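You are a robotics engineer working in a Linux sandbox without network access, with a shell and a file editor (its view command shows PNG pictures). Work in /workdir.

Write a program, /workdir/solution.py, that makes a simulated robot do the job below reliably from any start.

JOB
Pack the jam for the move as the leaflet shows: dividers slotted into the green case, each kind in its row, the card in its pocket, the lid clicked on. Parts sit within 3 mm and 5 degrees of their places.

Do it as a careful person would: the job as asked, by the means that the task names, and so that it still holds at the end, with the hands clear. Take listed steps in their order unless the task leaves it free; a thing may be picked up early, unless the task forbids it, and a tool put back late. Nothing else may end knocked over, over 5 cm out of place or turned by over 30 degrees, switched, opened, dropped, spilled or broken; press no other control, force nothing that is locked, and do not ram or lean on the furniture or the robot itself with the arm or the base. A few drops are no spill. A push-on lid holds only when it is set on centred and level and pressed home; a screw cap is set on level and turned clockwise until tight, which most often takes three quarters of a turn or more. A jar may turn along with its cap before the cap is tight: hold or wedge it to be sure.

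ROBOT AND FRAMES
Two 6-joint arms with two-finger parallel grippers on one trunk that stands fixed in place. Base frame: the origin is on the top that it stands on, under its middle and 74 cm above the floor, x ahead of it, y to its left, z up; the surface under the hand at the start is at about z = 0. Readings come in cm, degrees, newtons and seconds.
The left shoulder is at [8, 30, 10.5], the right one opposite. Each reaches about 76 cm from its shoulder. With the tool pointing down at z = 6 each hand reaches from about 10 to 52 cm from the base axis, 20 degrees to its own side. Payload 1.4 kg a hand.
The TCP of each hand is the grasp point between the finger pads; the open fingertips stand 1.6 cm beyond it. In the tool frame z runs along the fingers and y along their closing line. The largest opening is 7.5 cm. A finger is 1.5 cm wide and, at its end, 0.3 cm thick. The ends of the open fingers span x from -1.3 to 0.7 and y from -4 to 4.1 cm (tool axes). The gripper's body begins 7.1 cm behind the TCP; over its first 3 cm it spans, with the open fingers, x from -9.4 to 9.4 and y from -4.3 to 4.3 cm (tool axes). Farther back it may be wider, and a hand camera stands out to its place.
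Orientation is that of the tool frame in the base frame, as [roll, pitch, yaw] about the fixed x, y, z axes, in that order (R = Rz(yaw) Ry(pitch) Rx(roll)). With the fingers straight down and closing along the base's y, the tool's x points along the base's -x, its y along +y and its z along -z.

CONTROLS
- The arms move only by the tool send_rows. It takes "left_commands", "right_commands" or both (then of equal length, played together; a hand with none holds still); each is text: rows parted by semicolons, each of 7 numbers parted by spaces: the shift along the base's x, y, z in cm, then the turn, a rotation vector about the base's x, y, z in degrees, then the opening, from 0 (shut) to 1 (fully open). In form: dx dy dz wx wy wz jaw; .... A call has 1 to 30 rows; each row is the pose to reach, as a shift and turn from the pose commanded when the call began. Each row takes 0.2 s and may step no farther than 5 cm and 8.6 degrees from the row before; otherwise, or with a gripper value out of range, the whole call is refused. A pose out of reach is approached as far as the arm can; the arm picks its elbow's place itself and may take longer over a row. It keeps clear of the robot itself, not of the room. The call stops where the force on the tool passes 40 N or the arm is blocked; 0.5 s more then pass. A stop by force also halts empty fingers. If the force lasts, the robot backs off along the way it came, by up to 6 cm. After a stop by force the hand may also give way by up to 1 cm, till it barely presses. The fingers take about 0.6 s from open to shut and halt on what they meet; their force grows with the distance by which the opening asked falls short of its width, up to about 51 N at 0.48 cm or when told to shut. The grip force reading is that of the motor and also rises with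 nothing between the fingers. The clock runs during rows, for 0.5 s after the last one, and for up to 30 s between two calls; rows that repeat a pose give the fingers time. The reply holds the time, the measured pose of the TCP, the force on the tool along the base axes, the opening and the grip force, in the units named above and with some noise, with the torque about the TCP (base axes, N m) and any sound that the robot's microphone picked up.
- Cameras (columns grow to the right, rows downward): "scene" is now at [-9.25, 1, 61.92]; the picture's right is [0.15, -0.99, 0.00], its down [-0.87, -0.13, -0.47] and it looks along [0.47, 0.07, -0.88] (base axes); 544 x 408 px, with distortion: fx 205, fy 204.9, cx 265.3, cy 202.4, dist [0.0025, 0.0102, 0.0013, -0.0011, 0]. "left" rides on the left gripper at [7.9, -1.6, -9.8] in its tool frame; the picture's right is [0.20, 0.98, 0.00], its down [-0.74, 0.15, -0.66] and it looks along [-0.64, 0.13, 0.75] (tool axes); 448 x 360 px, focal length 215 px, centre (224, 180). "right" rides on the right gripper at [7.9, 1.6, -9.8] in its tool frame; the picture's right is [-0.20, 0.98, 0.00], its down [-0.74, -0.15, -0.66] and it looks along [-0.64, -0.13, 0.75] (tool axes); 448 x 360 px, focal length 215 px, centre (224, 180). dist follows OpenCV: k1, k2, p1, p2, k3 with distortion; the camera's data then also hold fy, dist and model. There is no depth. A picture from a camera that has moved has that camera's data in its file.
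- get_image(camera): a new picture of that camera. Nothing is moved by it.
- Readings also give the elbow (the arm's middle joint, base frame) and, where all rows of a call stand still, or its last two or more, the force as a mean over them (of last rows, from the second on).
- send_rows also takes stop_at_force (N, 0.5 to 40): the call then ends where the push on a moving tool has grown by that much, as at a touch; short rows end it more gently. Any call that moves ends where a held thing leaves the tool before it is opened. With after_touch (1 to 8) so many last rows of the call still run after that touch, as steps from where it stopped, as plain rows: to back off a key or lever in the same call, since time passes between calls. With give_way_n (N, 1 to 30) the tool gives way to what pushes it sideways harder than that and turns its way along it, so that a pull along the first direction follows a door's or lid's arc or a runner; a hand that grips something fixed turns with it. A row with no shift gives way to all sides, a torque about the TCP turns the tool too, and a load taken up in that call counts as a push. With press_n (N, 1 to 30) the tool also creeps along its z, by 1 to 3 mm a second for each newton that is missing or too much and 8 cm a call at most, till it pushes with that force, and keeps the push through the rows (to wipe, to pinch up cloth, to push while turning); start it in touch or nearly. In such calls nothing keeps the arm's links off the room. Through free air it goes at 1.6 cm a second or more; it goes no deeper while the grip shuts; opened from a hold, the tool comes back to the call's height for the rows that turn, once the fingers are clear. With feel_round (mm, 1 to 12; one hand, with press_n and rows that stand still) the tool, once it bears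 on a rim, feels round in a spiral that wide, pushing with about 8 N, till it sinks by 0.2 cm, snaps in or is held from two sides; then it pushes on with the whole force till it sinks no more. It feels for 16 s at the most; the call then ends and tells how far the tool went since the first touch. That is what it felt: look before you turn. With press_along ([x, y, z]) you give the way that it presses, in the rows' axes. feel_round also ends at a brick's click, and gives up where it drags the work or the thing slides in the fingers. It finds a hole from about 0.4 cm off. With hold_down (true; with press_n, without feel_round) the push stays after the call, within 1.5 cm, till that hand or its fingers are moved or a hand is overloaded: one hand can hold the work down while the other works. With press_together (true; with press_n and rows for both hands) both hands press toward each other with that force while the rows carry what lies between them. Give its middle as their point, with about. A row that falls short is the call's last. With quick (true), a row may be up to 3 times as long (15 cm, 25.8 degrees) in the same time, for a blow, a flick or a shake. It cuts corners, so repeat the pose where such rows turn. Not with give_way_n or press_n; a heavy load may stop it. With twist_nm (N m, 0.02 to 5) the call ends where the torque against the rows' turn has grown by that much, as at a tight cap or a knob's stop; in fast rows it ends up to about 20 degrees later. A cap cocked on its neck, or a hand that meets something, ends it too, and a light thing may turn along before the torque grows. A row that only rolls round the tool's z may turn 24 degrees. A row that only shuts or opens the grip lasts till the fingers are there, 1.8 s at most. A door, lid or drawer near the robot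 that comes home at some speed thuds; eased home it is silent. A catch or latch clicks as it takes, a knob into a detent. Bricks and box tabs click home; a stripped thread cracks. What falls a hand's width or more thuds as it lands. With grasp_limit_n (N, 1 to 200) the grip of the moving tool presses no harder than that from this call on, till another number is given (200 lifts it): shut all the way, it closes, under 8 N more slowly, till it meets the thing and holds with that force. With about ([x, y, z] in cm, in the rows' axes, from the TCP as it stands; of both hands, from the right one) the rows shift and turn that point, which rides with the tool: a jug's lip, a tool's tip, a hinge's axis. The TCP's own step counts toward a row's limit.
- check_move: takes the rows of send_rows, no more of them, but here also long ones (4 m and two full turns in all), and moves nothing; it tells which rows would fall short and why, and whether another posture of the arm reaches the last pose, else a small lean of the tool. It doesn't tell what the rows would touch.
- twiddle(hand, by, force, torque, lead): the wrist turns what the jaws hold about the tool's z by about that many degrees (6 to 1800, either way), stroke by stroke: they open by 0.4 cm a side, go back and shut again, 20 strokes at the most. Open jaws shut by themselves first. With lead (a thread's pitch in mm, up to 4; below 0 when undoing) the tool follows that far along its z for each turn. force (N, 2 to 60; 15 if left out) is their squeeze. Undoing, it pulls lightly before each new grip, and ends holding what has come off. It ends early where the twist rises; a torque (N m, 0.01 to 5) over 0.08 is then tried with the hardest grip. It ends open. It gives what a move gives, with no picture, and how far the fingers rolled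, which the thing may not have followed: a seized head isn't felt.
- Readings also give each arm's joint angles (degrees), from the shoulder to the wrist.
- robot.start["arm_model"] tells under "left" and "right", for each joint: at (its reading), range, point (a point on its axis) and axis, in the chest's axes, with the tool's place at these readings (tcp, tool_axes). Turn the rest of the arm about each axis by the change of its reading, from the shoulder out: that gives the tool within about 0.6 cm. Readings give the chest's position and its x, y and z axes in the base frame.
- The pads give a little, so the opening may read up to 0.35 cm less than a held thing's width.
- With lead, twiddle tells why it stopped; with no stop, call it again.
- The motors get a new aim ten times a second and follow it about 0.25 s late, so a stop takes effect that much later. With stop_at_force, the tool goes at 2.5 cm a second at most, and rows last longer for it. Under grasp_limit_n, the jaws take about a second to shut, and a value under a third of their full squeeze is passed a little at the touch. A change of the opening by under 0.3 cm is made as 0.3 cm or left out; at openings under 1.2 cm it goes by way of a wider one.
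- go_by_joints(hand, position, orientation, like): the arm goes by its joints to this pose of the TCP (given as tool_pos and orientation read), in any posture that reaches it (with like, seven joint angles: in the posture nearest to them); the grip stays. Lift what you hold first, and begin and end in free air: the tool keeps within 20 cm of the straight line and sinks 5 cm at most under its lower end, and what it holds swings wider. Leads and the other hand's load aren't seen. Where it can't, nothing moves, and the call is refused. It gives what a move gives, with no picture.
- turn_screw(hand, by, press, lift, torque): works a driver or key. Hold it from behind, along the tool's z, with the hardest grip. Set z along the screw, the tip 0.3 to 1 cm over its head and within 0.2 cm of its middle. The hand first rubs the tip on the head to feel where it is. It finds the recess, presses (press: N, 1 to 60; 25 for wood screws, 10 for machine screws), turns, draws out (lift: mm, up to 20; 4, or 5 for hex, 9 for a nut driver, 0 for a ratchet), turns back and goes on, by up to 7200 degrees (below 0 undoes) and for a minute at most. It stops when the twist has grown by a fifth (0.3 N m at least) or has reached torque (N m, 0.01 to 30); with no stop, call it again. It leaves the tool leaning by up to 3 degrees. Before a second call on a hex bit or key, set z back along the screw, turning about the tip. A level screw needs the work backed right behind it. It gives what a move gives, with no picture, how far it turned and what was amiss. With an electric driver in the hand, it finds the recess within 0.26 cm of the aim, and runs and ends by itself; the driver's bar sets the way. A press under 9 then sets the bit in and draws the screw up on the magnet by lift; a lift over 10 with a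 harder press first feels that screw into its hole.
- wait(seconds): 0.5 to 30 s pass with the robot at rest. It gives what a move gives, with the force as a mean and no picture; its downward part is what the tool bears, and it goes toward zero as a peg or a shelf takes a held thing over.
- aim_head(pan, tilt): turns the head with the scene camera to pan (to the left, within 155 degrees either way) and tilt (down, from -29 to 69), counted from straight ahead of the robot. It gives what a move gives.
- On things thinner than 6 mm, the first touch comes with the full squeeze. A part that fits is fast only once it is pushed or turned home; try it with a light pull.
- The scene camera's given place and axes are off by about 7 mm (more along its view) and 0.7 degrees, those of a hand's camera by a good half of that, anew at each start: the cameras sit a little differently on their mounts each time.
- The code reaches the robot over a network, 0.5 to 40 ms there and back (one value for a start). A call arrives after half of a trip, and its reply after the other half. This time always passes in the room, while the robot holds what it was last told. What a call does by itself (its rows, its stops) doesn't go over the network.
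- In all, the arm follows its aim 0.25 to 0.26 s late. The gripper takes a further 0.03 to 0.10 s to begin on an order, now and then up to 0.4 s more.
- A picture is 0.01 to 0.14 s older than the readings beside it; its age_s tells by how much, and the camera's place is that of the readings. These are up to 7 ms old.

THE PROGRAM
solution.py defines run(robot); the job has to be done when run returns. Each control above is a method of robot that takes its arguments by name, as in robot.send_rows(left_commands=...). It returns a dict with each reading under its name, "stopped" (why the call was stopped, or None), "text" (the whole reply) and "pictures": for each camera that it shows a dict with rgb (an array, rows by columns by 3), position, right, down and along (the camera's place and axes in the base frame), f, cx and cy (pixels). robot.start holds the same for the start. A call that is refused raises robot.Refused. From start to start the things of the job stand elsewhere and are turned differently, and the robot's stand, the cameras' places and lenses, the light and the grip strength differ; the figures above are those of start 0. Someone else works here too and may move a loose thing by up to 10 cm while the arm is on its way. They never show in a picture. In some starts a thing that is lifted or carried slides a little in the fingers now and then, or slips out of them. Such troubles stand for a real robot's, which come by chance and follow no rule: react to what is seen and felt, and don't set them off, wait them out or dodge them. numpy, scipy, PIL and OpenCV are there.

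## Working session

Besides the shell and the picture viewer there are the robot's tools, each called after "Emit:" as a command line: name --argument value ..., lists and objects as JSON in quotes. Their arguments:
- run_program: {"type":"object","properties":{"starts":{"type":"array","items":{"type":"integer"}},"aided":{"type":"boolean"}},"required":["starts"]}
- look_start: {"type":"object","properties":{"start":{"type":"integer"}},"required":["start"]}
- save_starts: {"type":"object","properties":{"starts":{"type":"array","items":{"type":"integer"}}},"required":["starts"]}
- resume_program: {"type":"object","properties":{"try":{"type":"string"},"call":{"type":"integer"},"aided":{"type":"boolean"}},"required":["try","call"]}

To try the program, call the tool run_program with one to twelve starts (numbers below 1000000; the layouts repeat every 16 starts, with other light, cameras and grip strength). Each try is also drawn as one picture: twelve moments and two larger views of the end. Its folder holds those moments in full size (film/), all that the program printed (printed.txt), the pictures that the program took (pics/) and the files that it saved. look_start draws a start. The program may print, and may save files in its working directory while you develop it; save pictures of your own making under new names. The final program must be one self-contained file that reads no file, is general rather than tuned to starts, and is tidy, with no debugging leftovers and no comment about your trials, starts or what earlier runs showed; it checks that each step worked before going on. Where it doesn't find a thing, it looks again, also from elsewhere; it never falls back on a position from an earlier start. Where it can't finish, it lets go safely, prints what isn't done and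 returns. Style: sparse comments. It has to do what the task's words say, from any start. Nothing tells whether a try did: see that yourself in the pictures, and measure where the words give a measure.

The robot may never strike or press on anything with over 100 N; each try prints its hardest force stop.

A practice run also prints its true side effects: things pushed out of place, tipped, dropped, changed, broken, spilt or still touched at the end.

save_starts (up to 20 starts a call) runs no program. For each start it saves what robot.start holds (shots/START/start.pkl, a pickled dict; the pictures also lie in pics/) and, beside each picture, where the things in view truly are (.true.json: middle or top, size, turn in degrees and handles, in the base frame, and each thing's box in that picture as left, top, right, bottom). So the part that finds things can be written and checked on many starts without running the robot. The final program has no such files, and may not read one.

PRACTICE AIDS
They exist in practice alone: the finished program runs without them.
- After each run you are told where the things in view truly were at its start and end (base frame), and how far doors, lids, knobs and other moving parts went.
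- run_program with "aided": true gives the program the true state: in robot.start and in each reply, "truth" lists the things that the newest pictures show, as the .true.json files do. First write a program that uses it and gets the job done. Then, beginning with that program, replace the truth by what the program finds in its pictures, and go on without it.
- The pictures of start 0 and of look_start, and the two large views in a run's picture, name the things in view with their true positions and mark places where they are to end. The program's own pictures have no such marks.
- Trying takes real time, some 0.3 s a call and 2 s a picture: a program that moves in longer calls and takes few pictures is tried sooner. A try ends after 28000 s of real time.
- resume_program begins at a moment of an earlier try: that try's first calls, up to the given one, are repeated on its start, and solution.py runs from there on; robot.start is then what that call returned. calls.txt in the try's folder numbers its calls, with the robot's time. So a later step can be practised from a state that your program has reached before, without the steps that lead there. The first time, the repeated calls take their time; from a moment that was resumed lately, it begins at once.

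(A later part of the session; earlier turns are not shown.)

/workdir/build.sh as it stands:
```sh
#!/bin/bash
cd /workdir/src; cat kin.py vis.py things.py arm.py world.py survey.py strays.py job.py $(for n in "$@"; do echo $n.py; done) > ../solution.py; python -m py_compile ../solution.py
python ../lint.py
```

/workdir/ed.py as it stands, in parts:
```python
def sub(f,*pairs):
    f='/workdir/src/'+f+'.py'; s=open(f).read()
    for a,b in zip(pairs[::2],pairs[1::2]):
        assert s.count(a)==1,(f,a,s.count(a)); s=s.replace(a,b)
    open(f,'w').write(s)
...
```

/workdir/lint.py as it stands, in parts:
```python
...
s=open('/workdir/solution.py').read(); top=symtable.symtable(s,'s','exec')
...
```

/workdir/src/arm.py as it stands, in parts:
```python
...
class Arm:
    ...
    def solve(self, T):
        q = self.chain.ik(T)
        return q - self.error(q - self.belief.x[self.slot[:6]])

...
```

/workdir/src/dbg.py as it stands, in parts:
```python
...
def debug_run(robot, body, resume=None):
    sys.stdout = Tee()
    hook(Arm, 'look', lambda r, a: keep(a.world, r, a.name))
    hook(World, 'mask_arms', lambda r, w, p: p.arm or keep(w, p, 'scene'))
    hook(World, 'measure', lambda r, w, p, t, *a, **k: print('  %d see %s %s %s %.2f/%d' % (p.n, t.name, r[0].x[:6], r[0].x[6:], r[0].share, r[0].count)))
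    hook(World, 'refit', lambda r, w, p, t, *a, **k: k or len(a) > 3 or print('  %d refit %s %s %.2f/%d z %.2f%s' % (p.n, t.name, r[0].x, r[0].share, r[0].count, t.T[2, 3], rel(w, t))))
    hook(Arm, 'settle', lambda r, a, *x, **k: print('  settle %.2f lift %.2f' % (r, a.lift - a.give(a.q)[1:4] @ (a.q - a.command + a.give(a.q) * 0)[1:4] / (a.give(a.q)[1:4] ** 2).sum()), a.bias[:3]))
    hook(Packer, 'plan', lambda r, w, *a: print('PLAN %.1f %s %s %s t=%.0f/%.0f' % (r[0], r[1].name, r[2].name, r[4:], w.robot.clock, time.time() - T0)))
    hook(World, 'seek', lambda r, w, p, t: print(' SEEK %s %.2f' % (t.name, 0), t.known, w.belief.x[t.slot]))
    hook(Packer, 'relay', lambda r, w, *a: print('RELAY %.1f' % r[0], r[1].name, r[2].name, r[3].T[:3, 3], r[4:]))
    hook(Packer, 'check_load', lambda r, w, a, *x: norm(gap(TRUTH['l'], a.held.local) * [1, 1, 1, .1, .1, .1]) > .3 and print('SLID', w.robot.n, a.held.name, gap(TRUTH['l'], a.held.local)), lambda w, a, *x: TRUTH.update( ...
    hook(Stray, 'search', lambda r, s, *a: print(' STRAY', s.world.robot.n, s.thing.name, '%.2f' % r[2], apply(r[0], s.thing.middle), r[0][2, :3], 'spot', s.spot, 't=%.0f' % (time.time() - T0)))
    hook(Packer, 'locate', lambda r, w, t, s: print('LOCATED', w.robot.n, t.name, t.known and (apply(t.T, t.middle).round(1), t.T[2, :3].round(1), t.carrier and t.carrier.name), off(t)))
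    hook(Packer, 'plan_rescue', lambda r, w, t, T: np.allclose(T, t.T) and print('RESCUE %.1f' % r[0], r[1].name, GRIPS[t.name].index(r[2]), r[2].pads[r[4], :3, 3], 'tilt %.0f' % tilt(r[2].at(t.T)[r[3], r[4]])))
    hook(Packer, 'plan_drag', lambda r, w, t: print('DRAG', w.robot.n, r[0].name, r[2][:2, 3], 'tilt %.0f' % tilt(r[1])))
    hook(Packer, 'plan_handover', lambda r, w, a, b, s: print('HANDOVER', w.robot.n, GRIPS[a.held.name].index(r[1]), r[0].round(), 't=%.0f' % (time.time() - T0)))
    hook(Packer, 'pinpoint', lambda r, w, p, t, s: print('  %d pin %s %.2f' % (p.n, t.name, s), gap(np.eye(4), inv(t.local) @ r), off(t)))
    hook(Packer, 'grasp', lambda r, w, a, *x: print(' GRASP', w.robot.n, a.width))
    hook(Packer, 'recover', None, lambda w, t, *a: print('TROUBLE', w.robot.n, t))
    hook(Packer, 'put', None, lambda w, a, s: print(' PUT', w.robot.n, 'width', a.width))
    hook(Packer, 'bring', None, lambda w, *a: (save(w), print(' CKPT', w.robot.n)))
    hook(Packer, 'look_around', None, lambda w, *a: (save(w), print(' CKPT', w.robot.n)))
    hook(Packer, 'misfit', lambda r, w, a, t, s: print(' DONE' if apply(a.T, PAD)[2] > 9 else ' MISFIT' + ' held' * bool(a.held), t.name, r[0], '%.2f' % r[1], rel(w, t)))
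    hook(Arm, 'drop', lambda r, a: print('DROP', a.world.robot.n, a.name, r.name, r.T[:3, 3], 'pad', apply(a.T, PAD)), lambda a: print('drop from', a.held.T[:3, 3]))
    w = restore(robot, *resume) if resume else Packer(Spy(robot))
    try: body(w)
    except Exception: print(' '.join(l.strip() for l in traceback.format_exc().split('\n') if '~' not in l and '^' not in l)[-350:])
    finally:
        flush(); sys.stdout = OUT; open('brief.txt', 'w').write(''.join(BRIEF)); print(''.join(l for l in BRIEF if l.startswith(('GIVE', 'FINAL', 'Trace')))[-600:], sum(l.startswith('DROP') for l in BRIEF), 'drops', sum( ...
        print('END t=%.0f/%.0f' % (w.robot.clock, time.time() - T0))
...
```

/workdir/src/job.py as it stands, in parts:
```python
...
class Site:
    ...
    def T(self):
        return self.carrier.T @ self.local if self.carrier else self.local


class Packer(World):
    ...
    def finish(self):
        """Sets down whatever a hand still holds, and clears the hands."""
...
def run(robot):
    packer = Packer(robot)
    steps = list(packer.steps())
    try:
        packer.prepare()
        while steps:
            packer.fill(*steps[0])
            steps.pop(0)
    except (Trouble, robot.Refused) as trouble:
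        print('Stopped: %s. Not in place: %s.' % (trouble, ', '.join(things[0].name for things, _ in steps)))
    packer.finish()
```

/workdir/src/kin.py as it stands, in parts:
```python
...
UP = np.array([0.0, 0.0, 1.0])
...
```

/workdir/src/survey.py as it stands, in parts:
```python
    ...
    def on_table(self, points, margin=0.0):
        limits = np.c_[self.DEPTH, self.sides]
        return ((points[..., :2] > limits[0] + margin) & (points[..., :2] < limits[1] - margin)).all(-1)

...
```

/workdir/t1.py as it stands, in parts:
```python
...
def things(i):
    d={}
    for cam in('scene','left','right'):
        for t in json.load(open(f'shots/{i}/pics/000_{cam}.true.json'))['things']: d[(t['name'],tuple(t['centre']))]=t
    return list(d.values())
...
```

```bash
cd /workdir; cat src/arm.py
```

```text
# ---------------------------------------------------------------- arms

PAD, TIP = np.array([-0.05, 0, 0.85]), np.array([0.45, 0, 1.55])


class Trouble(Exception):
    pass


class Lost(Trouble):
    def __init__(self, thing, how='is not where it was'):
        super().__init__('the %s %s' % (thing.name, how))
        self.thing = thing


def fingers(points, width):
    """Points of the +y finger, given from its pad, on both fingers."""
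    points = np.add(points, [0, width / 2, 0])
    return np.vstack([points, points * [1, -1, 1]])


class Arm:
    """Moves one arm. Joint angles q are as read; poses are the best guess of the true ones."""
    STIFFNESS = np.array([80, 80, 80, 10, 10, 10])
    FRICTION = np.array([0.25, 0.25, 0.3, 0.3, 0.35, 0.45])
    PLAY = np.array([0.14, 0, 0, 0, 0.06, 0.03])
    RIPPLE = np.array([0.07, 0.08, 0.1, 0.15, 0.12, 0.15])
    MOUNT = pose(Rotation.from_matrix([[-0.2028, -0.7385, -0.643], [0.9792, -0.153, -0.1332],
                                       [0, -0.6567, 0.7541]]).as_matrix(), [7.86, 1.62, -9.72])
    FINGER = np.array([(0.57, 0.28, 1.52), (0.6, 0.75, -1.23), (0.62, 2.53, -5.5), (0.62, 2.53, -7),
                       (0.32, 0.01, 1.55), (-0.98, -0.03, 0.97), (-5.67, 0.28, -4.22)])
    FINGER_SKIN = np.array([(0.45, 0.28, 1.5), (0.45, 0, 1.5), (-1, 0.35, 0.95), (0.6, 0.5, 0.2), (0.6, 0.75, -1.2),
                            (0.6, 1.3, -2.6), (0.6, 1.9, -4), (0.6, 2.5, -5.5), (-2, 0.5, -0.2), (-3.2, 0.8, -1.5),
                            (-4.4, 1.3, -2.9), (-5.7, 1.8, -4.2), (-2.5, 2, -4.5)])
    BODY = np.array([(x, y, -8.2, 2.2) for x in (-1.5, -7) for y in (-4, 0, 4)]
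                    + [(-4.4, 0, -11.5, 4.5), (-4.4, 0, -16, 4), (3, 0, -11.5, 1.5)])

    def __init__(self, world, name):
        self.world, self.name, self.belief = world, name, world.belief
        self.chain = Chain(world.robot.start['arm_model'][name])
        self.slot = self.belief.add(np.r_[np.zeros(12), 0.3, 0.15, 0.9, np.zeros(6)],
                                    np.r_[[4] * 6, [0.5] * 9, self.RIPPLE])
        self.mount = self.MOUNT
        if name == 'left':
            self.mount = np.diag([1, -1, 1, 1]) @ self.MOUNT @ np.diag([-1, 1, 1, 1])
        self.read(world.robot.start)
        self.aim, self.command, self.q_seen = self.chain.fk(self.q), self.q, self.q
        self.jaw, self.squeeze, self.held, self.held_width = 1.0, 200, None, 0.0
        self.slack, self.bias, self.lift, self.failures = np.zeros(6), np.zeros(6), 0.0, []

    def read(self, reply):
        R = Rotation.from_euler('xyz', reply[self.name + '_orientation'], degrees=True).as_matrix()
        self.q = self.chain.ik(pose(R, reply[self.name + '_tool_pos']))
        self.width, self.force = reply[self.name + '_width'], np.array(reply[self.name + '_force'])

    # The true joint angles differ from the readings by offsets, slopes, sag and a local ripple.

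    def error(self, q, x=None):
        x = self.belief.x[self.slot] if x is None else x
        T, joints = self.chain.links(q)
        reach = norm((joints - self.chain.base)[..., :2])
        mass = 0.82 * reach[..., 3] + 0.18 * norm((T[..., :3, 3] - self.chain.base)[..., :2])
        lever = np.stack([mass + 0.6 * reach[..., 1], mass - reach[..., 1], mass - reach[..., 2]], -1)
        sag = (x[..., 12:15] * lever / [40, 25, 8]) @ np.eye(6)[1:4]
        return x[..., :6] + x[..., 6:12] * (q - [0, 10, 90, 70, 0, 0]) / 60 + sag + x[..., 15:]

    def true_q(self, x=None):
        return self.q + self.error(self.q, x) - self.PLAY * self.slack

    @property
    def T(self):
        return self.chain.fk(self.true_q())

    def forward(self, q):
        return self.chain.links(q + self.error(q))

    def solve(self, T):
        q = self.chain.ik(T)
        return q - self.error(q - self.belief.x[self.slot[:6]])

    def solve_leaning(self, T, pivot, margin=1.5, most=45):
        """Joint angles for poses T, leant outward about `pivot` (tool frame) as far as reach needs."""
        point = T[..., :3, :3] @ pivot + T[..., :3, 3]
        away = point - self.chain.base
        bearing = spin(2, np.degrees(np.arctan2(away[..., 1], away[..., 0])))[..., None, :, :]
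        leans = most * np.linspace(0, 1, 16) ** 2
        R = bearing @ spin(1, -leans) @ np.swapaxes(bearing, -1, -2) @ T[..., None, :3, :3]
        q = self.solve(pose(R, point[..., None, :] - R @ pivot))
        ok = self.chain.margin(q) > margin
        first = ok.argmax(-1)
        return (np.take_along_axis(q, first[..., None, None], -2)[..., 0, :],
                np.where(ok.any(-1), leans[first], np.inf))

    def hand(self, width):
        """Centres and radii of spheres that stand for the hand, in the tool frame."""
        tips = fingers(self.FINGER_SKIN, width)
        hand = np.vstack([np.c_[tips, np.zeros(len(tips))], self.BODY, np.r_[self.mount[:3, 3] + [0.4, 0, -0.8], 1.9]])
        return hand[:, :3], hand[:, 3]

    def spheres(self, q, width):
        """Centres and radii for the hand, then the same for the upper arm, the forearm and the wrist."""
        (T, joints), (hand, radii) = self.forward(q), self.hand(width)
        steps = np.linspace(0, 1, 5)[:, None]
        links = np.concatenate([joints[..., i:i + 1, :] * (1 - steps) + joints[..., i + 1:i + 2, :] * steps
                                for i in range(3)], -2)
        return apply(T, hand), radii, links, 4.5

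    def clearance(self, q, width=None, ignore=(), load=None, floor=0.0):
        """Least distance of the arm and its load (points in the tool frame) from everything else."""
        hand, radii, links, thickness = self.spheres(q, self.width if width is None else width)
        if load is not None:
            hand = np.concatenate([hand, apply(self.forward(q)[0], load)], -2)
            radii = np.r_[radii, np.zeros(len(load))]
        own = norm(hand[..., None, :] - links[..., None, :4, :]).min(-1) - thickness - 1
        room = np.minimum(np.minimum(self.world.room(hand, ignore, self), own), hand[..., 2] - floor) - radii
        far = self.world.room(links[..., 3:, :], ignore, self) - thickness
        return np.minimum(room.min(-1), far.min(-1))

    def strain(self, q):
        """How awkward postures are; infinite at the joints' limits."""
        margin = self.chain.margin(q)
        return np.where(margin > 2, 4 / np.maximum(margin, 2) + (q[..., 4] / 30) ** 2 + (q[..., 5] / 127) ** 2, np.inf)

    def misgiving(self, tool):
        """An extra cost for tool poses like those at which a grasp has failed."""
        return sum(6 * np.exp(-(((tool - T) / [1, 1, 1, 5]) ** 2).sum((-1, -2))) for T in self.failures)

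    def load(self):
        return apply(self.held.local, self.held.skin) if self.held else None

    # Motion

    def give(self, q):
        """How far the soft joints yield to each newton that the pads bear, in degrees."""
        height = (self.chain.fk(q[..., None, :] + np.eye(7, 6) * 1e-3) @ np.r_[PAD, 1])[..., 2]
        return np.degrees(np.degrees(height[..., :6] - height[..., 6:]) * 10 / self.STIFFNESS)

    def send(self, path, lift=None):
        """Commands rows of joint angles and upward forces; returns why the robot stopped, if it did."""
        lift = np.full(len(path), self.lift) if lift is None else lift
        aims = np.clip(path + self.give(path) * lift[:, None], self.chain.lo + 0.3, self.chain.hi - 0.3)
        for chunk in np.array_split(np.arange(len(path)), -(-len(path) // 20)):
            part, poses, before = path[chunk], moved(self.chain.fk(aims[chunk]), self.bias), self.q
            rows = np.c_[gap(self.aim, poses), np.full(len(part), self.jaw)]
            text = '; '.join(' '.join('%.3f' % value for value in row) for row in rows)
            reply = self.world.robot.send_rows(**{self.name + '_commands': text})
            self.world.note(reply)
            for step in np.diff(np.vstack([before, part[:-3], self.q]), axis=0):
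                self.slack = np.clip(self.slack + step / np.maximum(self.PLAY, 0.05), -1, 1)
            stop = reply['stopped'] or next((key for key in reply if 'out of reach' in key), None)
            if stop:
                self.aim, self.command, self.bias = self.chain.fk(self.q), self.q, np.zeros(6)
            else:
                self.aim, self.command = poses[-1], part[-1]
            for arm in self.world.arms:
                told = arm is self and 'left the tool' in (stop or '')
                if arm.held and (told or arm.width < max(arm.held_width - 0.6, 0.07)):
                    raise Lost(arm.drop(), 'slipped out of the fingers')
            if stop:
                return stop
        return None

    def drop(self):
        thing, self.held, self.lift = self.held, None, 0.0
        thing.lose()
        self.open_to(self.width + 1.4)
        return thing

    def follow(self, waypoints, speed):
        """Eases through joint waypoints, leading each joint by its friction."""
        knots = np.vstack([self.command, waypoints])
        fine = np.linspace(0, len(knots) - 1, 30 * len(knots))
        dense = np.stack([np.interp(fine, np.arange(len(knots)), column) for column in knots.T], 1)
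        poses = self.chain.fk(dense)
        steps = gap(poses[:-1], poses[1:])
        length = np.r_[0, np.cumsum(np.maximum(norm(steps[:, :3]), norm(steps[:, 3:]) / 1.8) / speed + 1e-9)]
        rows = np.arange(int(length[-1]) + 3)
        pace = np.cumsum(np.minimum(np.minimum(rows + 1, len(rows) - rows), 2.5))
        path = np.stack([np.interp(pace / pace[-1] * length[-1], length, column) for column in dense.T], 1)
        trend = path - np.vstack([self.q, self.q, self.q, path])[:len(path)]
        return self.send(path + (self.FRICTION + self.PLAY) * np.tanh(trend / 0.1))

    def line(self, T, pivot=np.zeros(3), speed=2.0):
        """Takes `pivot` (tool frame) straight to its place at pose T, leaning only where it must."""
        start = self.T @ pose(p=pivot)
        step = gap(start, T @ pose(p=pivot))
        parts = np.linspace(0, 1, int(norm(step[:3]) + norm(step[3:]) / 5) + 2)[1:]
        poses = np.array([moved(start, step * part) for part in parts]) @ pose(p=-pivot)
        path, lean = self.solve_leaning(poses, pivot)
        if np.isinf(lean).any():
            raise Trouble('the %s arm is at the end of its reach' % self.name)
        return self.follow(path, speed)

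    def settle(self, T, pivot=np.zeros(3), within=0.08, tries=4):
        """Shakes the joints free of their friction until the readings put the tool at T."""
        goal = self.solve_leaning(T, pivot)[0]
        want = self.chain.fk(goal)
        if norm(gap(self.chain.fk(self.q), want) / [1, 1, 1, 3, 3, 3]) > 0.6:
            self.line(T, pivot)
        shake = np.outer(np.linspace(0.6, 0, 6) * [1, -1, 1, -1, 1, -1], [1, 1, -1, 1, 1, 1])
        for attempt in range(tries + 1):
            now = self.chain.fk(self.q - self.PLAY * self.slack)
            off = norm(gap(now @ pose(p=pivot), want @ pose(p=pivot)) * [1, 1, 0.6, 0.1, 0.1, 0.13])
            if off < within or attempt == tries:
                return off
            self.bias = self.bias + np.clip(0.7 * gap(now, want), -0.3, 0.3) * (attempt > 0)
            self.send(goal + shake)

    def travel(self, goal):
        """Goes to joint angles by the shortest of some lifted routes that keeps clear."""
        def lifted(q, height, pull):
            T = self.forward(q)[0]
            inward = (self.chain.base - T[:3, 3]) * [1, 1, 0]
            T = pose(p=UP * height + inward * (pull - 28 * pull / norm(inward))) @ T
            via, lean = self.solve_leaning(T, np.zeros(3), 3)
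            return via if np.isfinite(lean) else q

        best, load, ignore = (-np.inf, None), self.load(), [self.held]
        ends = self.clearance(np.array([self.q, goal]), None, ignore, load, JAR_TOP)
        for height, pull in [(0, 0), (2, 0), (4, 0), (3, 0.5), (7, 0), (7, 0.5), (7, 1), (12, 0), (12, 1), (17, 1)]:
            knots = np.array([self.q, lifted(self.q, height, pull), lifted(goal, height, pull), goal])
            path = np.vstack([np.linspace(a, b, n) for a, b, n in zip(knots, knots[1:], (6, 40, 6))])
            tips = self.forward(path)[0][:, :3, 3]
            wanted = np.minimum(2.0, np.minimum(ends[0] - 0.2 + 0.2 * norm(tips - tips[0]),
                                                ends[1] - 0.2 + 0.2 * norm(tips - tips[-1])))
            spare = (self.clearance(path, None, ignore, load, JAR_TOP) - wanted).min()
            if spare > best[0]:
                best = spare, knots
            if spare >= 0:
                break
        if best[0] < -1.2:
            raise Trouble('the %s arm has no free way' % self.name)
        self.bias = np.zeros(6)
        stop = self.follow(best[1][1:], 3.0 if self.held else 4.0)
        if stop:
            raise Trouble('the %s arm was stopped: %s' % (self.name, stop))

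    def open_to(self, width, squeeze=200):
        limit = {'grasp_limit_n': squeeze} if squeeze != self.squeeze else {}
        self.jaw, self.squeeze = min(width / 7.5, 1.0), squeeze
        rows = '; '.join(['0 0 0 0 0 0 %.3f' % self.jaw] * 2)
        self.world.note(self.world.robot.send_rows(**{self.name + '_commands': rows}, **limit))

    def parking(self, bearing=100):
        """Out of the way; a load stays over the table."""
        T = flat(*self.chain.base[:2], np.linspace(bearing, 0, 11) * self.chain.side) @ pose(DOWN, (24, 0, 14))
        fit = self.world.on_table(T[:, :3, 3], 11) | (not self.held) | (np.arange(11) == 10)
        return np.clip(self.solve(T[fit.argmax()]), self.chain.lo + 3, self.chain.hi - 3)

    def park(self, bearing=100):
        if np.abs(self.parking(bearing) - self.q).max() > 8:
            self.travel(self.parking(bearing))

    # The hand camera

    def calibrate_camera(self):
        """Finds how the camera sits on its mount from the fingers' edges at three openings."""
        start, prior, x = self.mount, np.diag([0.35, 0.35, 0.5, 0.35, 0.35, 0.35]) ** 2, np.zeros(6)
        near = -self.chain.side
        for width in (7.5, 4.2, 1.6):
            self.open_to(width)
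            pic = self.world.picture(self.name)
            edges = [(a, b, n, side) for a, b, n in ((0, 1, 12), (1, 2, 24)) for side in (1, -1)]
            edges += [(6, 5, 24, -near), (5, 4, 3, -near)] * (width > 3.5) + [(6, 5, 24, near)] * (width > 7)
            points, ways = [], []
            for a, b, n, side in edges:
                a, b = (self.FINGER[[a, b]] + [0, self.width / 2, 0]) * [1, side, 1]
                points.append(a + np.linspace(0.12, 0.88, n)[:, None] * (b - a))
                ways.append(np.tile((b - a) / norm(b - a) * side, (n, 1)))
            points, ways = np.vstack(points), np.vstack(ways)

            def place(y):
                return inv(start @ twist(x + y))

            fit = Fit(pic, lambda y, _: [(dark, points, picture_normals(pic, place(y), points, ways)[1])],
                      place, prior, (25, 20, 14, 10, 5, 3, 2) if not x.any() else (6, 3, 2))
            if fit.share > 0.5:
                x, prior = x + fit.x, fit.cov + np.eye(6) * 1e-5
        self.mount = start @ twist(x)
        return x.any()

    def look(self):
        """A picture from the hand, with the gripper masked."""
        pic = self.world.picture(self.name)
        self.belief.fade(self.slot[15:], 0.9 * np.exp(-norm(self.q - self.q_seen) / 30), self.RIPPLE)
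        self.q_seen, pic.T, pic.arm = self.q, self.T @ self.mount, self
        pic.hidden[283:] = 1
        F = self.FINGER
        for part in ([F[0], F[1], F[4], F[5], F[0] * [1, 0, 1], F[1] * [1, 0, 1], F[5] + [0, 0.35, 0], (-3, 0, -1.3)],
                     [F[1], F[2], F[3], F[6], F[1] * [1, 0, 1], F[3] * [1, 0, 1], (-3, 0, -1.3), (-5.7, 1.5, -5)]):
            for finger in np.split(fingers(part, self.width), 2):
                pic.hide(apply(inv(self.mount), finger), 2)
        return pic
```

```bash
cd /workdir; cat src/world.py src/survey.py
```

```text
# ---------------------------------------------------------------- finding things

class World:
    # What a thing is sought by: a colour, its height, the size of its patch, the turn it repeats at, a pass mark.
    MARKS = {'case': (green, 3, 9, 90, 0.3), 'rack': (blue, 4, 6, 360, 0.3), 'lid': (green, 4.5, 3, 180, 0.45),
             **{name: (key, 4, 3, 360, 0.45) for name, key in KINDS.items()}}
    DEPTH, WIDTH = (-6, 70), 125

    def __init__(self, robot):
        self.robot, self.belief, self.heard = robot, Belief(), ''
        self.arms = [Arm(self, name) for name in ('left', 'right')]
        self.case, self.rack, self.lid = (Thing(self.belief, name) for name in ('case', 'rack', 'lid'))
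        self.plates = [Thing(self.belief, name) for name in ['white divider'] * 2 + ['blue divider'] * 2 + ['card']]
        for i, plate in enumerate(self.plates):
            plate.ride(self.rack, shift(0, 6 - 3 * i, RACK_FLOOR))
        self.jars = [Thing(self.belief, name) for name in KINDS for _ in range(3)]
        self.things = [self.case, self.rack, self.lid] + self.plates + self.jars
        self.leaflet, self.sides = (46.0, 0.0, 70.0), (-90.0, 90.0)
        self.head, self.pocket = np.eye(4), np.zeros(4)

    def note(self, reply):
        self.heard += str(reply.get('heard') or '')
        for arm in self.arms:
            arm.read(reply)

    def picture(self, camera):
        return Picture(self.robot.get_image(camera=camera)['pictures'][camera])

    @property
    def veiled(self):
        """Whether the case is seen through the lid."""
        return self.lid.carrier in (self.case, *self.arms)

    def present(self):
        return [t for t in self.things if t.known and (t.carrier not in self.things or t.carrier.known)]

    def room(self, points, ignore=(), arm=None):
        """Distance of points from the table, the fixtures, the things and the other arm."""
        x, y, half = self.leaflet
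        blocks = [(np.eye(4), (0, 0, 10, 5.5)), (shift(-1), (0, 0, 70, 4)),
                  (shift(x, y) @ pose(spin(1, 25)) @ shift(15), (15, half, 36, 0))]
        blocks += [(pose(p=a.chain.base), block) for a in self.arms for block in ((0, 0, 10, 5), (3.6, 10, 6.5, 0))]
        blocks += [(t.T, block) for t in self.present() if t not in ignore for block in t.bulk]
        if self.case.known:
            walls = self.case.T @ flat(0, 0, np.arange(0, 360, 90)) @ shift(y=9.1)
            blocks += [(T, (9.5, 0.45, RIM, 0)) for T in walls] + [(self.case.T, (9, 9, FLOOR, 0))]
        room = points[..., 2]
        for T, block in blocks:
            room = np.minimum(room, distance(points, T, block))
        for other in self.arms:
            if arm and other is not arm:
                hand, radii, links, thickness = other.spheres(other.q, other.width)
                centres = np.vstack([hand[radii > 1.5], links])
                sizes = np.r_[radii[radii > 1.5], [thickness] * len(links)]
                room = np.minimum(room, (norm(points[..., None, :] - centres) - sizes - 1).min(-1))
        return room

    def outlines(self, pic, thing, T, close=False):
        """Edges of a thing at pose T in the camera, less those that other things cover or blur."""
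        own = [t for t in self.things if t is thing or t.carrier is thing]
        others = [t for t in self.present() if t not in own and norm(t.xy - thing.xy) < 30]
        near = [(t, shape, T @ inv(thing.T) @ t.T if t in own else inv(pic.T) @ t.T)
                for t in own + others for shape in t.shapes]
        groups, shown = [], own[1:] if thing is self.rack else [thing]
        if self.veiled or not pic.arm:
            shown += [t for t in own[1:] if t in self.jars]
        elif thing is self.case:
            shown += [t for t in own[1:] if t in self.plates[:4]]
        for _, shape, Ts in [n for n in near if n[0] in shown]:
            for key, points, n in shape.outline(pic, Ts, close):
                P = apply(Ts, points)
                uv, free = pic.project(P), np.ones(len(P), bool)
                rays = pic.rays(np.vstack([uv - 2.5 * n, uv + 2.5 * n]))
                for _, other, To in near:
                    if other is not shape or To is not Ts:
                        depth = other.depth(To, rays).reshape(2, -1).min(0)
                        free &= other.clear | (depth > (1e9 if other.key is key else P[:, 2] - 0.05))
                groups.append((key, apply(inv(T), P[free]), n[free]))
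        return groups

    def measure(self, pic, thing, reaches=(8, 4, 2, 2), start=None):
        """Fits a thing on the table in a hand's picture; returns the fit and a way to accept it."""
        arm, belief = pic.arm, self.belief
        x = belief.x[arm.slot]
        camera = arm.T @ arm.mount
        G = np.zeros((9, len(belief.x)))
        G[:6, arm.slot] = gap(camera, arm.chain.fk(arm.true_q(x + np.eye(len(x)) * 1e-3)) @ arm.mount).T * 1e3
        G[6:, thing.slot] = np.eye(3)
        prior = G @ belief.P @ G.T + np.diag([0.03] * 3 + [0.2, 0.2, 0.08] + [0.01] * 3) ** 2
        at = belief.x[thing.slot]

        def place(y):
            return inv(moved(camera, y[:6])) @ flat(*(at + y[6:]))

        def accept():
            belief.update(G, prior, fit)
            pic.T = arm.T @ arm.mount

        first = None if start is None else np.r_[np.zeros(6), start[:2, 3] - at[:2], wrap(heading(start) - at[2])]
        fit = Fit(pic, lambda y, close: self.outlines(pic, thing, place(y), close), place, prior, reaches, first)
        return fit, accept

    def refit(self, pic, thing, pivot, sigma, reaches=(8, 4, 2, 2), guess=np.zeros(6)):
        """Fits a thing on its carrier, free to shift and to turn about `pivot` in its own axes."""
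        start = inv(pic.T) @ thing.T

        def change(y):
            return pose(p=pivot) @ twist(guess + y) @ pose(p=-pivot)

        fit = Fit(pic, lambda y, close: self.outlines(pic, thing, start @ change(y), close),
                  lambda y: start @ change(y), np.diag(np.square(sigma)), reaches)
        return fit, inv(thing.carrier.T if thing.carrier else np.eye(4)) @ thing.T @ change(fit.x)

    def search(self, pic, thing, around, span, step, turns, least=12):
        """The spot near `around` where the thing's colour best stops at its outline, and a score."""
        offsets = np.arange(-span, span + 1e-6, step)
        grid = np.stack(np.meshgrid(offsets, offsets, [0]), -1).reshape(-1, 1, 3)
        if thing in self.jars:
            return self.match(pic, thing, around, grid)
        margin = int(np.ceil(0.6 * step * pic.f[0] / norm(around[:3, 3] + 4 * UP - pic.T[:3, 3])))
        disc = cv2.getStructuringElement(cv2.MORPH_ELLIPSE, (2 * margin + 1,) * 2)
        best, images = (-1.0, around), {}
        for turn in turns:
            T = around @ flat(0, 0, turn)
            total, count = np.zeros(len(grid)), np.zeros(len(grid))
            for key, points, n in self.outlines(pic, thing, inv(pic.T) @ T):
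                if key in (bright, hue, jam) or not len(points):
                    continue
                if key not in images:
                    image = cv2.GaussianBlur(key(pic.rgb).astype(np.float32), (0, 0), 0.3 * margin)
                    images[key] = cv2.dilate(image, disc), image
                P = apply(T, points)
                edge = pic.pixels(P + grid)
                outside = pic.pixels(pic.on_plane(pic.pixels(P) + (margin + 1.5) * n, P[:, 2]) + grid)
                seen = pic.shows(edge) & pic.shows(outside)
                total += ((pic.sample(edge, images[key][0]) - pic.sample(outside, images[key][1])) * seen).sum(1)
                count += seen.sum(1)
            score = total / np.maximum(count, max(0.8 * count[len(grid) // 2], least))
            if score.max() > best[0]:
                best = score.max(), pose(p=grid[score.argmax(), 0]) @ T
        return best

    def match(self, pic, jar, around, grid):
        """As search, by areas: the cap has its colour, and the body stands out from the table."""
        window = np.stack(np.meshgrid(*[np.linspace(-5.2, 5.2, 27)] * 2, [0]), -1).reshape(-1, 3)
        middle = apply(around, jar.middle)
        window = window @ Rotation.align_vectors([middle - pic.T[:3, 3]], [UP])[0].as_matrix().T
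        uv = pic.pixels(middle + 2 * window)
        if pic.shows(uv).sum() < 30:
            return 0.0, around
        table = np.median(hue(pic.sample(uv[pic.shows(uv), None])), 0)
        image = np.dstack([jar.shapes[0].key(pic.rgb), ramp(norm(hue(pic.rgb) - table), 0.2, 0.45)]).astype(np.float32)
        depths = jar.shapes[0].depths(inv(pic.T) @ around, pic.rays(pic.pixels(middle + window)))
        cap, whole = depths[:, 1] < depths[:, 0], np.isfinite(depths.min(1))
        about = cv2.dilate(whole.reshape(27, 27).astype(np.uint8), np.ones((5, 5))).ravel() > whole
        parts = np.stack([cap, whole & ~cap, about], 1) * 1.0
        uv = pic.pixels(middle + window + grid)
        seen = pic.shows(uv)
        count = np.maximum(seen @ parts, 0.6 * parts.sum(0) + 1)
        colour, odd = (np.moveaxis(pic.sample(uv, image), -1, 0) * seen) @ parts / count
        score = np.minimum(colour[:, 0], 0.5 * (colour @ [1, -0.3, -1] + odd @ [0, 1, -0.7]))
        return score.max(), pose(p=grid[score.argmax(), 0]) @ around

    # The scene camera

    def scene_pictures(self):
        pictures = []
        for pan in (50, -50, 0):
            self.note(self.robot.aim_head(pan=pan, tilt=58))
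            pictures.append(self.picture('scene'))
            pictures[-1].T = pictures[-1].T @ self.head
            self.mask_arms(pictures[-1])
        return pictures

    def mask_arms(self, pic):
        cube = np.array([(x, y, z) for x in (-1, 1) for y in (-1, 1) for z in (-1, 1)]) * 0.75
        pieces = [([UP * 2], 5), ([UP * 2, (-10, 0, 35)], 2.5)]
        for arm in self.arms:
            hand, radii, links, thickness = arm.spheres(arm.q, arm.width)
            pieces += [([arm.chain.base + UP * 3, links[0]], thickness), (links[:5], thickness),
                       (links[5:10], thickness), ([links[9], hand[radii.argmax()]], thickness), (hand, 2)]
        for centres, radius in pieces:
            points = apply(inv(pic.T), (np.array(centres)[:, None] + cube * radius).reshape(-1, 3))
            if points[:, 2].min() > 3:
                pic.hide(points, 1)

    def table_grid(self, step):
        x, y = np.meshgrid(np.arange(*self.DEPTH, step), np.arange(-90, 90, step), indexing='ij')
        return np.stack([x, y, 0 * x], -1)

    def plan_view(self, pictures, key, grid):
        """A colour at the grid's points: the mean of the pictures that show them, else nan."""
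        total = count = 0
        for pic in pictures:
            uv = pic.pixels(grid)
            seen = pic.shows(uv)
            total, count = total + key(pic.sample(uv)) * seen, count + seen
        return np.where(count > 0, total / np.maximum(count, 1), np.nan)

    def find_table(self, pictures):
        """Its sides are where the wood ends; the leaflet's foot is a straight step from wood to pale card."""
        grid = self.table_grid(0.5)
        wood = np.nan_to_num(self.plan_view(pictures, lambda c: ramp(chroma(c)[1], -0.13, -0.22), grid), nan=0.5)
        across = cv2.blur(wood, (80, 1))
        step = cv2.blur(np.roll(across, 3, 0) - np.roll(across, -3, 0), (1, 3))
        i, j = np.unravel_index(np.where(np.abs(grid[..., 0] - 48) < 13, step, -1).argmax(), step.shape)
        sides = np.convolve(wood[i + 4:i + 16].mean(0), np.r_[[1] * 10, [-1] * 89, [1] * 10], 'same')
        j = np.where(np.abs(np.arange(len(sides)) - j) < 40, sides, -np.inf).argmax()
        self.leaflet = grid[i, j, 0] - 0.5, grid[i, j, 1], 23.0
        tint, span = self.plan_view(pictures, lambda c: chroma(c)[1], grid), 2 * self.WIDTH
        step = np.clip(np.nan_to_num(tint[:, 6:] - tint[:, :-6]), -0.12, 0.12).mean(0)
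        self.sides = grid[0, 3 + (step[span:] - step[:-span]).argmax(), 1] + np.array([0, self.WIDTH])

    def on_table(self, points, margin=0.0):
        limits = np.c_[self.DEPTH, self.sides]
        return ((points[..., :2] > limits[0] + margin) & (points[..., :2] < limits[1] - margin)).all(-1)

    def in_the_open(self, pic, points):
        """Whether points are over the table and not behind the leaflet."""
        x, y, half = self.leaflet
        foot = pic.on_plane(pic.pixels(points), 0.0)
        behind = (points[..., 0] > x - 2) & (np.abs(points[..., 1] - y) < half - 3 + 0.15 * (foot[..., 0] - x))
        return self.on_table(points) & ~behind

    def seeds(self, pictures, key, height, size):
        grid = self.table_grid(0.5) + UP * height
        amount = np.nan_to_num(self.plan_view(pictures, key, grid)) * self.in_the_open(pictures[-1], grid)
        amount = cv2.GaussianBlur(amount, (0, 0), size)
        for _ in range(3):
            point = grid.reshape(-1, 3)[amount.argmax()]
            amount *= norm(grid - point) > 8
            yield point[:2]

    def without_known(self, pictures):
        """The pictures with everything masked that has been accounted for."""
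        pictures = [copy.deepcopy(pic) for pic in pictures]
        for pic in pictures:
            for thing in self.present():
                points = apply(inv(pic.T) @ thing.T, np.vstack([skin(block) for block in thing.bulk]))
                if points[:, 2].min() > 10 and thing is not self.rack:
                    pic.hide(points, 1)
        return pictures

    def best_view(self, pictures, thing):
        views = [p.pixels(apply(thing.T, thing.skin)) for p in pictures]
        return pictures[np.argmax([p.shows(uv, 10).sum() - norm(uv - p.centre).mean() / 300
                                   for p, uv in zip(pictures, views)])]

    def hidden(self, pictures, thing):
        pic = self.best_view(pictures, thing)
        return pic.shows(pic.pixels(apply(thing.T, thing.skin))).mean() < 0.9

    def gone(self, pictures, thing):
        pic = self.best_view(pictures, thing)
        score = self.search(pic, thing, thing.T, 1.5, 0.3, (-3, 0, 3))[0]
        return score < self.MARKS[thing.name][-1] and not self.hidden(pictures, thing)

    def seek(self, pictures, thing):
        """Finds an upright thing where its colour shows, or near where it was last."""
        key, height, size, period, enough = self.MARKS[thing.name]
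        last, turns, best = thing.T, np.arange(0, period, 7.5), (enough, None)
        pictures = self.without_known(pictures)
        seeds = list(self.seeds(pictures, key, height, size))
        if thing.seen:
            seeds += [last[:2, 3] + (x, y) for x in (-8, 0, 8) for y in (-8, 0, 8)]
            turns = heading(last) + np.arange(-45, 46, 7.5)
        for seed in seeds:
            thing.stand(flat(*seed), (1, 1, 4))
            pic = self.best_view(pictures, thing)
            spot = self.search(pic, thing, thing.T, 4.2, 0.6, turns, 30)[1]
            score, spot = self.search(pic, thing, spot, 0.9, 0.3, np.arange(-6, 7, 2), 30)
            if score > best[0]:
                best = score, spot @ flat(*self.scene_fit(pic, thing, spot).x)
        thing.stand(last if best[1] is None else best[1], (0.7, 0.7, 3))
        thing.known = best[1] is not None
        thing.seen |= thing.known

    def scene_fit(self, pic, thing, spot):
        def place(y):
            return inv(pic.T) @ spot @ flat(*y)

        return Fit(pic, lambda y, _: self.outlines(pic, thing, place(y)), place, np.diag([0.3, 0.3, 16]), (3, 2))

    def pocket_evidence(self, pic):
        """For each side of the case, how much green shows where a pocket would stand out."""
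        pocket = np.array([(x, y, z) for x in range(-3, 4) for y, z in ((-10.6, 2.8), (-10.5, 1.5), (-10.2, 2.9))])
        T, evidence = inv(pic.T) @ self.case.T, np.zeros(4)
        for side in range(4):
            uv = pic.project(apply(T @ flat(0, 0, 90 * side), pocket))
            bare = np.isinf(self.case.shapes[0].depth(T @ flat(0, 0, 90 * side + 180), pic.rays(uv)))
            evidence[side] = ((green(pic.sample(uv[:, None])[:, 0]) - 0.55) * (bare & pic.shows(uv))).sum()
        return evidence

    def turn_to_pocket(self, evidence):
        self.pocket = self.pocket + evidence
        self.belief.x[self.case.slot[2]] += 90 * self.pocket.argmax()
        self.pocket = np.roll(self.pocket, -self.pocket.argmax())

    def calibrate_head(self, pictures):
        """How the scene camera sits on the head, from the case as the hands have measured it."""
        x, prior = np.zeros(6), np.diag([0.7, 0.7, 1.2, 0.7, 0.7, 0.7]) ** 2
        for pic in pictures:
            def place(y):
                return inv(pic.T @ twist(x + y)) @ self.case.T

            fit = Fit(pic, lambda y, _: self.outlines(pic, self.case, place(y)), place, prior, (10, 6, 3, 2))
            if fit.share > 0.5:
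                x, prior = x + fit.x, fit.cov + np.diag([0.1] * 3 + [0.15] * 3) ** 2
        return twist(x)

    def cap_scores(self, pic, key, grid):
        """How much each point looks like the middle of a cap that ends on its far side."""
        image = key(pic.rgb).astype(np.float32)
        away = (grid - pic.T[:3, 3]) * [1, 1, 0]
        away /= norm(away)[..., None] + 1e-6
        side = np.cross(UP, away)

        def ring(radius, angles):
            uv = [pic.pixels(grid + radius * (np.cos(a) * away + np.sin(a) * side)) for a in np.radians(angles)]
            seen = np.array([pic.shows(u) for u in uv])
            total = (np.array([pic.sample(u, image) for u in uv]) * seen).sum(0)
            return total / np.maximum(seen.sum(0), 1), seen.mean(0)

        inside, seen = ring(1.65, range(0, 360, 30))
        outside, seen_outside = ring(2.85, range(-100, 101, 25))
        return (0.8 * inside + 0.2 * ring(0, [0])[0] - outside) * (seen > 0.7) * (seen_outside > 0.6)

    def find_jars(self, pictures):
        grid = self.table_grid(0.4) + UP * JAR_TOP
        allowed = self.in_the_open(pictures[-1], grid)
        for thing in [self.case] + self.plates:
            if thing in self.present():
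                allowed &= distance(grid - UP * 4.5, thing.T, thing.bulk[0]) > 1.5
        for name, key in KINDS.items():
            score = np.max([self.cap_scores(pic, key, grid) for pic in pictures], 0) * allowed
            for jar in sorted((j for j in self.jars if j.name == name and not j.carrier), key=lambda j: not j.seen):
                if not jar.seen and score.max() > 0.75:
                    jar.stand(flat(*grid.reshape(-1, 3)[score.argmax(), :2]), (0.8, 0.8, 1))
                    jar.seen = True
                away = norm(grid[..., :2] - jar.xy)
                if jar.known and not self.hidden(pictures, jar) and (score * (away < 2)).max() < 0.5:
                    jar.lose()
                score *= (away > 4.4) | (not jar.known)

    def find_case(self, pictures):
        self.seek(pictures, self.case)
        if self.case.known:
            self.turn_to_pocket(sum(self.pocket_evidence(pic) for pic in pictures))

    def survey(self, pictures):
        """Checks the things that are known and seeks those that must be upright."""
        stocked = any(plate.carrier is self.rack for plate in self.plates)
        for thing in [self.case] + [self.rack] * stocked + [self.lid] * (not self.lid.carrier):
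            if thing.known and self.gone(pictures, thing):
                thing.lose()
            if not (thing.known or thing is self.lid and thing.seen):
                self.seek(pictures, thing)
        self.find_jars(pictures[-3:])
        self.find_jars(pictures)
        for thing in self.jars:
            if not thing.seen:
                self.seek(pictures, thing)
```

```bash
cd /workdir; cat src/things.py; cat ed.py; grep -n "normals = \[wall" -B6 -A6 src/vis.py
```

```text
# ---------------------------------------------------------------- the things of the job

FLOOR, RIM, CELL, POCKET = 0.4, 5.2, 5.9, -10.27
JAR_TOP, LID_TOP, HANDLE_TOP, LID_SEAT = 6.8, 3.24, 5.6, 4.35
RACK_FLOOR, RACK_TOP = 0.8, 2.2


def frame(inner, outer, z0, z1):
    return [(-outer, outer, inner, outer, z0, z1), (-outer, outer, -outer, -inner, z0, z1),
            (inner, outer, -outer, outer, z0, z1), (-outer, -inner, -outer, outer, z0, z1)]


def plate(length, height, key):
    return Boxes([(-length / 2, length / 2, -0.15, 0.15, 0, height)], key, 0.35, close=hue,
                 crease=lambda p: (p[:, 2] == height) & (np.abs(p[:, 1]) > 0.1))


KINDS = {'cherry jar': red, 'peach jar': yellow, 'fig jar': purple}
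SHAPES = {'case': [Boxes(frame(8.7, 8.95, 0, RIM) + frame(8.95, 9.6, 4.05, 4.33) + frame(8.95, 9.19, 4.33, 4.85)
                         + [(-8.95, 8.95, -8.95, 8.95, 0, FLOOR), (-3.6, 3.6, -10.72, -8.95, 0, 2.9)], green,
                         usable=lambda p: p[:, 2] > 0.5,
                         crease=lambda p: (np.abs(p[:, :2]).max(1) < 8.71) & (p[:, 2] > 5))],
          'rack': [Boxes([(-5, 5, -7.5, 7.5, 0, RACK_TOP)], None)],
          'white divider': [plate(17.2, 4.4, pale)], 'blue divider': [plate(17.2, 4.4, blue)],
          'card': [plate(6.4, 6.8, red)],
          'lid': [Boxes([(-3.52, 3.52, -0.8, 0.8, LID_TOP, HANDLE_TOP)], green, 0.3, close=hue, rounding=0.42),
                  Boxes([(-9.57, 9.57, -9.57, 9.57, 0, LID_TOP)], pale, usable=lambda p: p[:, 2] == LID_TOP,
                        clear=True)],
          **{name: [Round([(2.45, 0, 5.6), (2.25, 5.6, JAR_TOP)], key)] for name, key in KINDS.items()}}

# The room a thing takes: blocks of half length, half width, height and rounding of the plan.
BULK = {'case': [(9.6, 9.6, 4.85, 0), (8.95, 8.95, RIM, 0), (3.6, 10.7, 3, 0)],
        'rack': [(5, 7.5, RACK_TOP, 0)],
        'white divider': [(8.6, 0.15, 4.4, 0)], 'blue divider': [(8.6, 0.15, 4.4, 0)],
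        'card': [(3.2, 0.15, 6.8, 0)],
        'lid': [(9.6, 9.6, LID_TOP, 0), (3.5, 0.8, HANDLE_TOP, 0)],
        **dict.fromkeys(KINDS, [(0, 0, 5.7, 2.45), (0, 0, JAR_TOP, 2.25)])}
WEIGHTS = {'lid': 1.8, 'card': 0.1, 'white divider': 0.2, 'blue divider': 0.2, **dict.fromkeys(KINDS, 1.25)}


def skin(block):
    """Points round the foot and the top of a block."""
    a, b, height, radius = block
    if radius:
        plan = spin(2, np.arange(0, 360, 30))[:, :, 0] * radius
    else:
        xs, ys = (np.linspace(-h, h, int(h / 1.2) + 2) for h in (a, b))
        plan = np.array([(x, y, 0) for x in xs for y in ys if x in xs[[0, -1]] or y in ys[[0, -1]]])
    return np.vstack([plan, plan + UP * height])


def distance(points, T, block):
    a, b, height, radius = block
    p = (points - T[:3, 3]) @ T[:3, :3]
    x, y, z = np.abs(p[..., 0]) - a, np.abs(p[..., 1]) - b, np.abs(p[..., 2] - height / 2) - height / 2
    plan = np.hypot(np.maximum(x, 0), np.maximum(y, 0)) + np.minimum(np.maximum(x, y), 0) - radius
    return np.hypot(np.maximum(plan, 0), np.maximum(z, 0)) + np.minimum(np.maximum(plan, z), 0)


class Belief:
    """One Gaussian over the arms' errors and the places of the things on the table."""

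    def __init__(self):
        self.x, self.P = np.zeros(0), np.zeros((0, 0))

    def add(self, mean, sigma):
        slot = len(self.x) + np.arange(len(mean))
        self.x, self.P = np.r_[self.x, mean], np.pad(self.P, (0, len(mean)))
        self.loosen(slot, sigma)
        return slot

    def loosen(self, slot, sigma):
        self.P[slot, slot] += np.square(sigma)

    def fade(self, slot, keep, sigma):
        self.x[slot] *= keep
        self.P[slot] *= keep
        self.P[:, slot] *= keep
        self.loosen(slot, np.multiply(sigma, np.sqrt(1 - keep ** 2)))

    def update(self, G, prior, fit):
        gain = self.P @ G.T @ np.linalg.inv(prior)
        self.x = self.x + gain @ fit.x
        self.P = self.P - gain @ (prior - fit.cov) @ gain.T
        self.P = (self.P + self.P.T) / 2


class Table:
    name, T = 'table', np.eye(4)


class Thing:
    """Stands on the table, or rides at `local` on a carrier: the rack, the case, a hand, or the Table if askew."""

    def __init__(self, belief, name):
        self.belief, self.name, self.shapes, self.bulk = belief, name, SHAPES[name], BULK[name]
        self.skin, self.middle = skin(self.bulk[0]), UP * self.bulk[-1][2] / 2
        self.slot = belief.add(np.zeros(3), np.ones(3))
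        self.carrier, self.local = None, None
        self.known = self.seen = self.ready = False

    @property
    def T(self):
        return self.carrier.T @ self.local if self.carrier else flat(*self.belief.x[self.slot])

    @property
    def xy(self):
        return apply(self.T, self.middle)[:2]

    @property
    def bottom(self):
        return apply(self.T, self.skin)[:, 2].min()

    def stand(self, spot, sigma):
        self.belief.fade(self.slot, 0.0, sigma)
        self.belief.x[self.slot] = spot[0, 3], spot[1, 3], heading(spot)
        self.carrier, self.known = None, True

    def ride(self, carrier, local):
        self.carrier, self.local, self.known = carrier, local, True

    def lose(self):
        self.stand(flat(*self.xy, heading(self.T)), (3, 3, 20))
        self.known, self.seen = False, True
def sub(f,*pairs):
    f='/workdir/src/'+f+'.py'; s=open(f).read()
    for a,b in zip(pairs[::2],pairs[1::2]):
        assert s.count(a)==1,(f,a,s.count(a)); s=s.replace(a,b)
    open(f,'w').write(s)
def cut(f,a,b,new):
    f='/workdir/src/'+f+'.py'; s=open(f).read(); assert s.count(a)==1,(a,s.count(a)); i=s.index(a); j=s.index(b,i+len(a)) if b else len(s)
    open(f,'w').write(s[:i]+new+s[j:])
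288-        parts = []
289-        for radius, z0, z1, end in zip(self.radius, self.z0, self.z1, (-1, 1)):
290-            ring = spin(2, 360 * middles(2 * np.pi * radius, spacing))[:, :, 0]
291-            wall = (ring * radius + UP * (z0 + (z1 - z0) * middles(z1 - z0, spacing))[:, None, None]).reshape(-1, 3)
292-            count = int(np.pi * (radius / spacing) ** 2)
293-            disc = spin(2, 137.5 * np.arange(count))[:, :, 0] * radius * np.sqrt(middles(count, 1))[:, None]
294:            normals = [wall * [1, 1, 0] * 2 * np.pi * (z1 - z0) / len(wall), 0 * disc + UP * end * np.pi * radius ** 2 / count]
295-            parts.append((np.vstack([wall, disc + UP * (z1 if end > 0 else z0)]), np.vstack(normals)))
296-        return parts
297-
298-    def outline(self, pic, T, close):
299-        eye, ring = inv(T)[:3, 3], spin(2, np.arange(0, 360, 5))[:, :, 0]
300-        top, neck, radius = self.z1[-1], self.z0[-1], self.radius[-1]
```

```bash
cd /workdir; python - <<'E'
from ed import *
sub('dbg', "lambda r, w, p, t, s: print('  %d pin", "lambda r, w, p, t, s, *o: print('  %d pin",
    "print(' '.join(l.strip() for l in traceback", "print('Trace', ' '.join(l.strip() for l in traceback")
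sub('vis', """            normals = [wall * [1, 1, 0] * 2 * np.pi * (z1 - z0) / len(wall), 0 * disc + UP * end * np.pi * radius ** 2 / count]
""", """            normals = [wall * [1, 1, 0] * 2 * np.pi * (z1 - z0) / len(wall),
                       np.tile(UP * end * np.pi * radius ** 2 / count, (count, 1))]
""")
sub('arm', """        fit = self.world.on_table(T[:, :3, 3], 11) | (not self.held) | (np.arange(11) == 10)
        return np.clip(self.solve(T[fit.argmax()])""", """        safe = self.world.on_table(T[:, :3, 3], 11) | (not self.held) | (np.arange(11) == 10)
        return np.clip(self.solve(T[safe.argmax()])""")
sub('job', """        print('Stopped: %s. Not in place: %s.' % (trouble, ', '.join(things[0].name for things, _ in steps)))
    packer.finish()""", """        print('Stopped: %s. Not in place: %s.' % (trouble, ', '.join(things[0].name for things, _ in steps)))
    finally:
        packer.finish()""")
E
./build.sh dbg ex6
```

```text
ATTR? w sum 288
```

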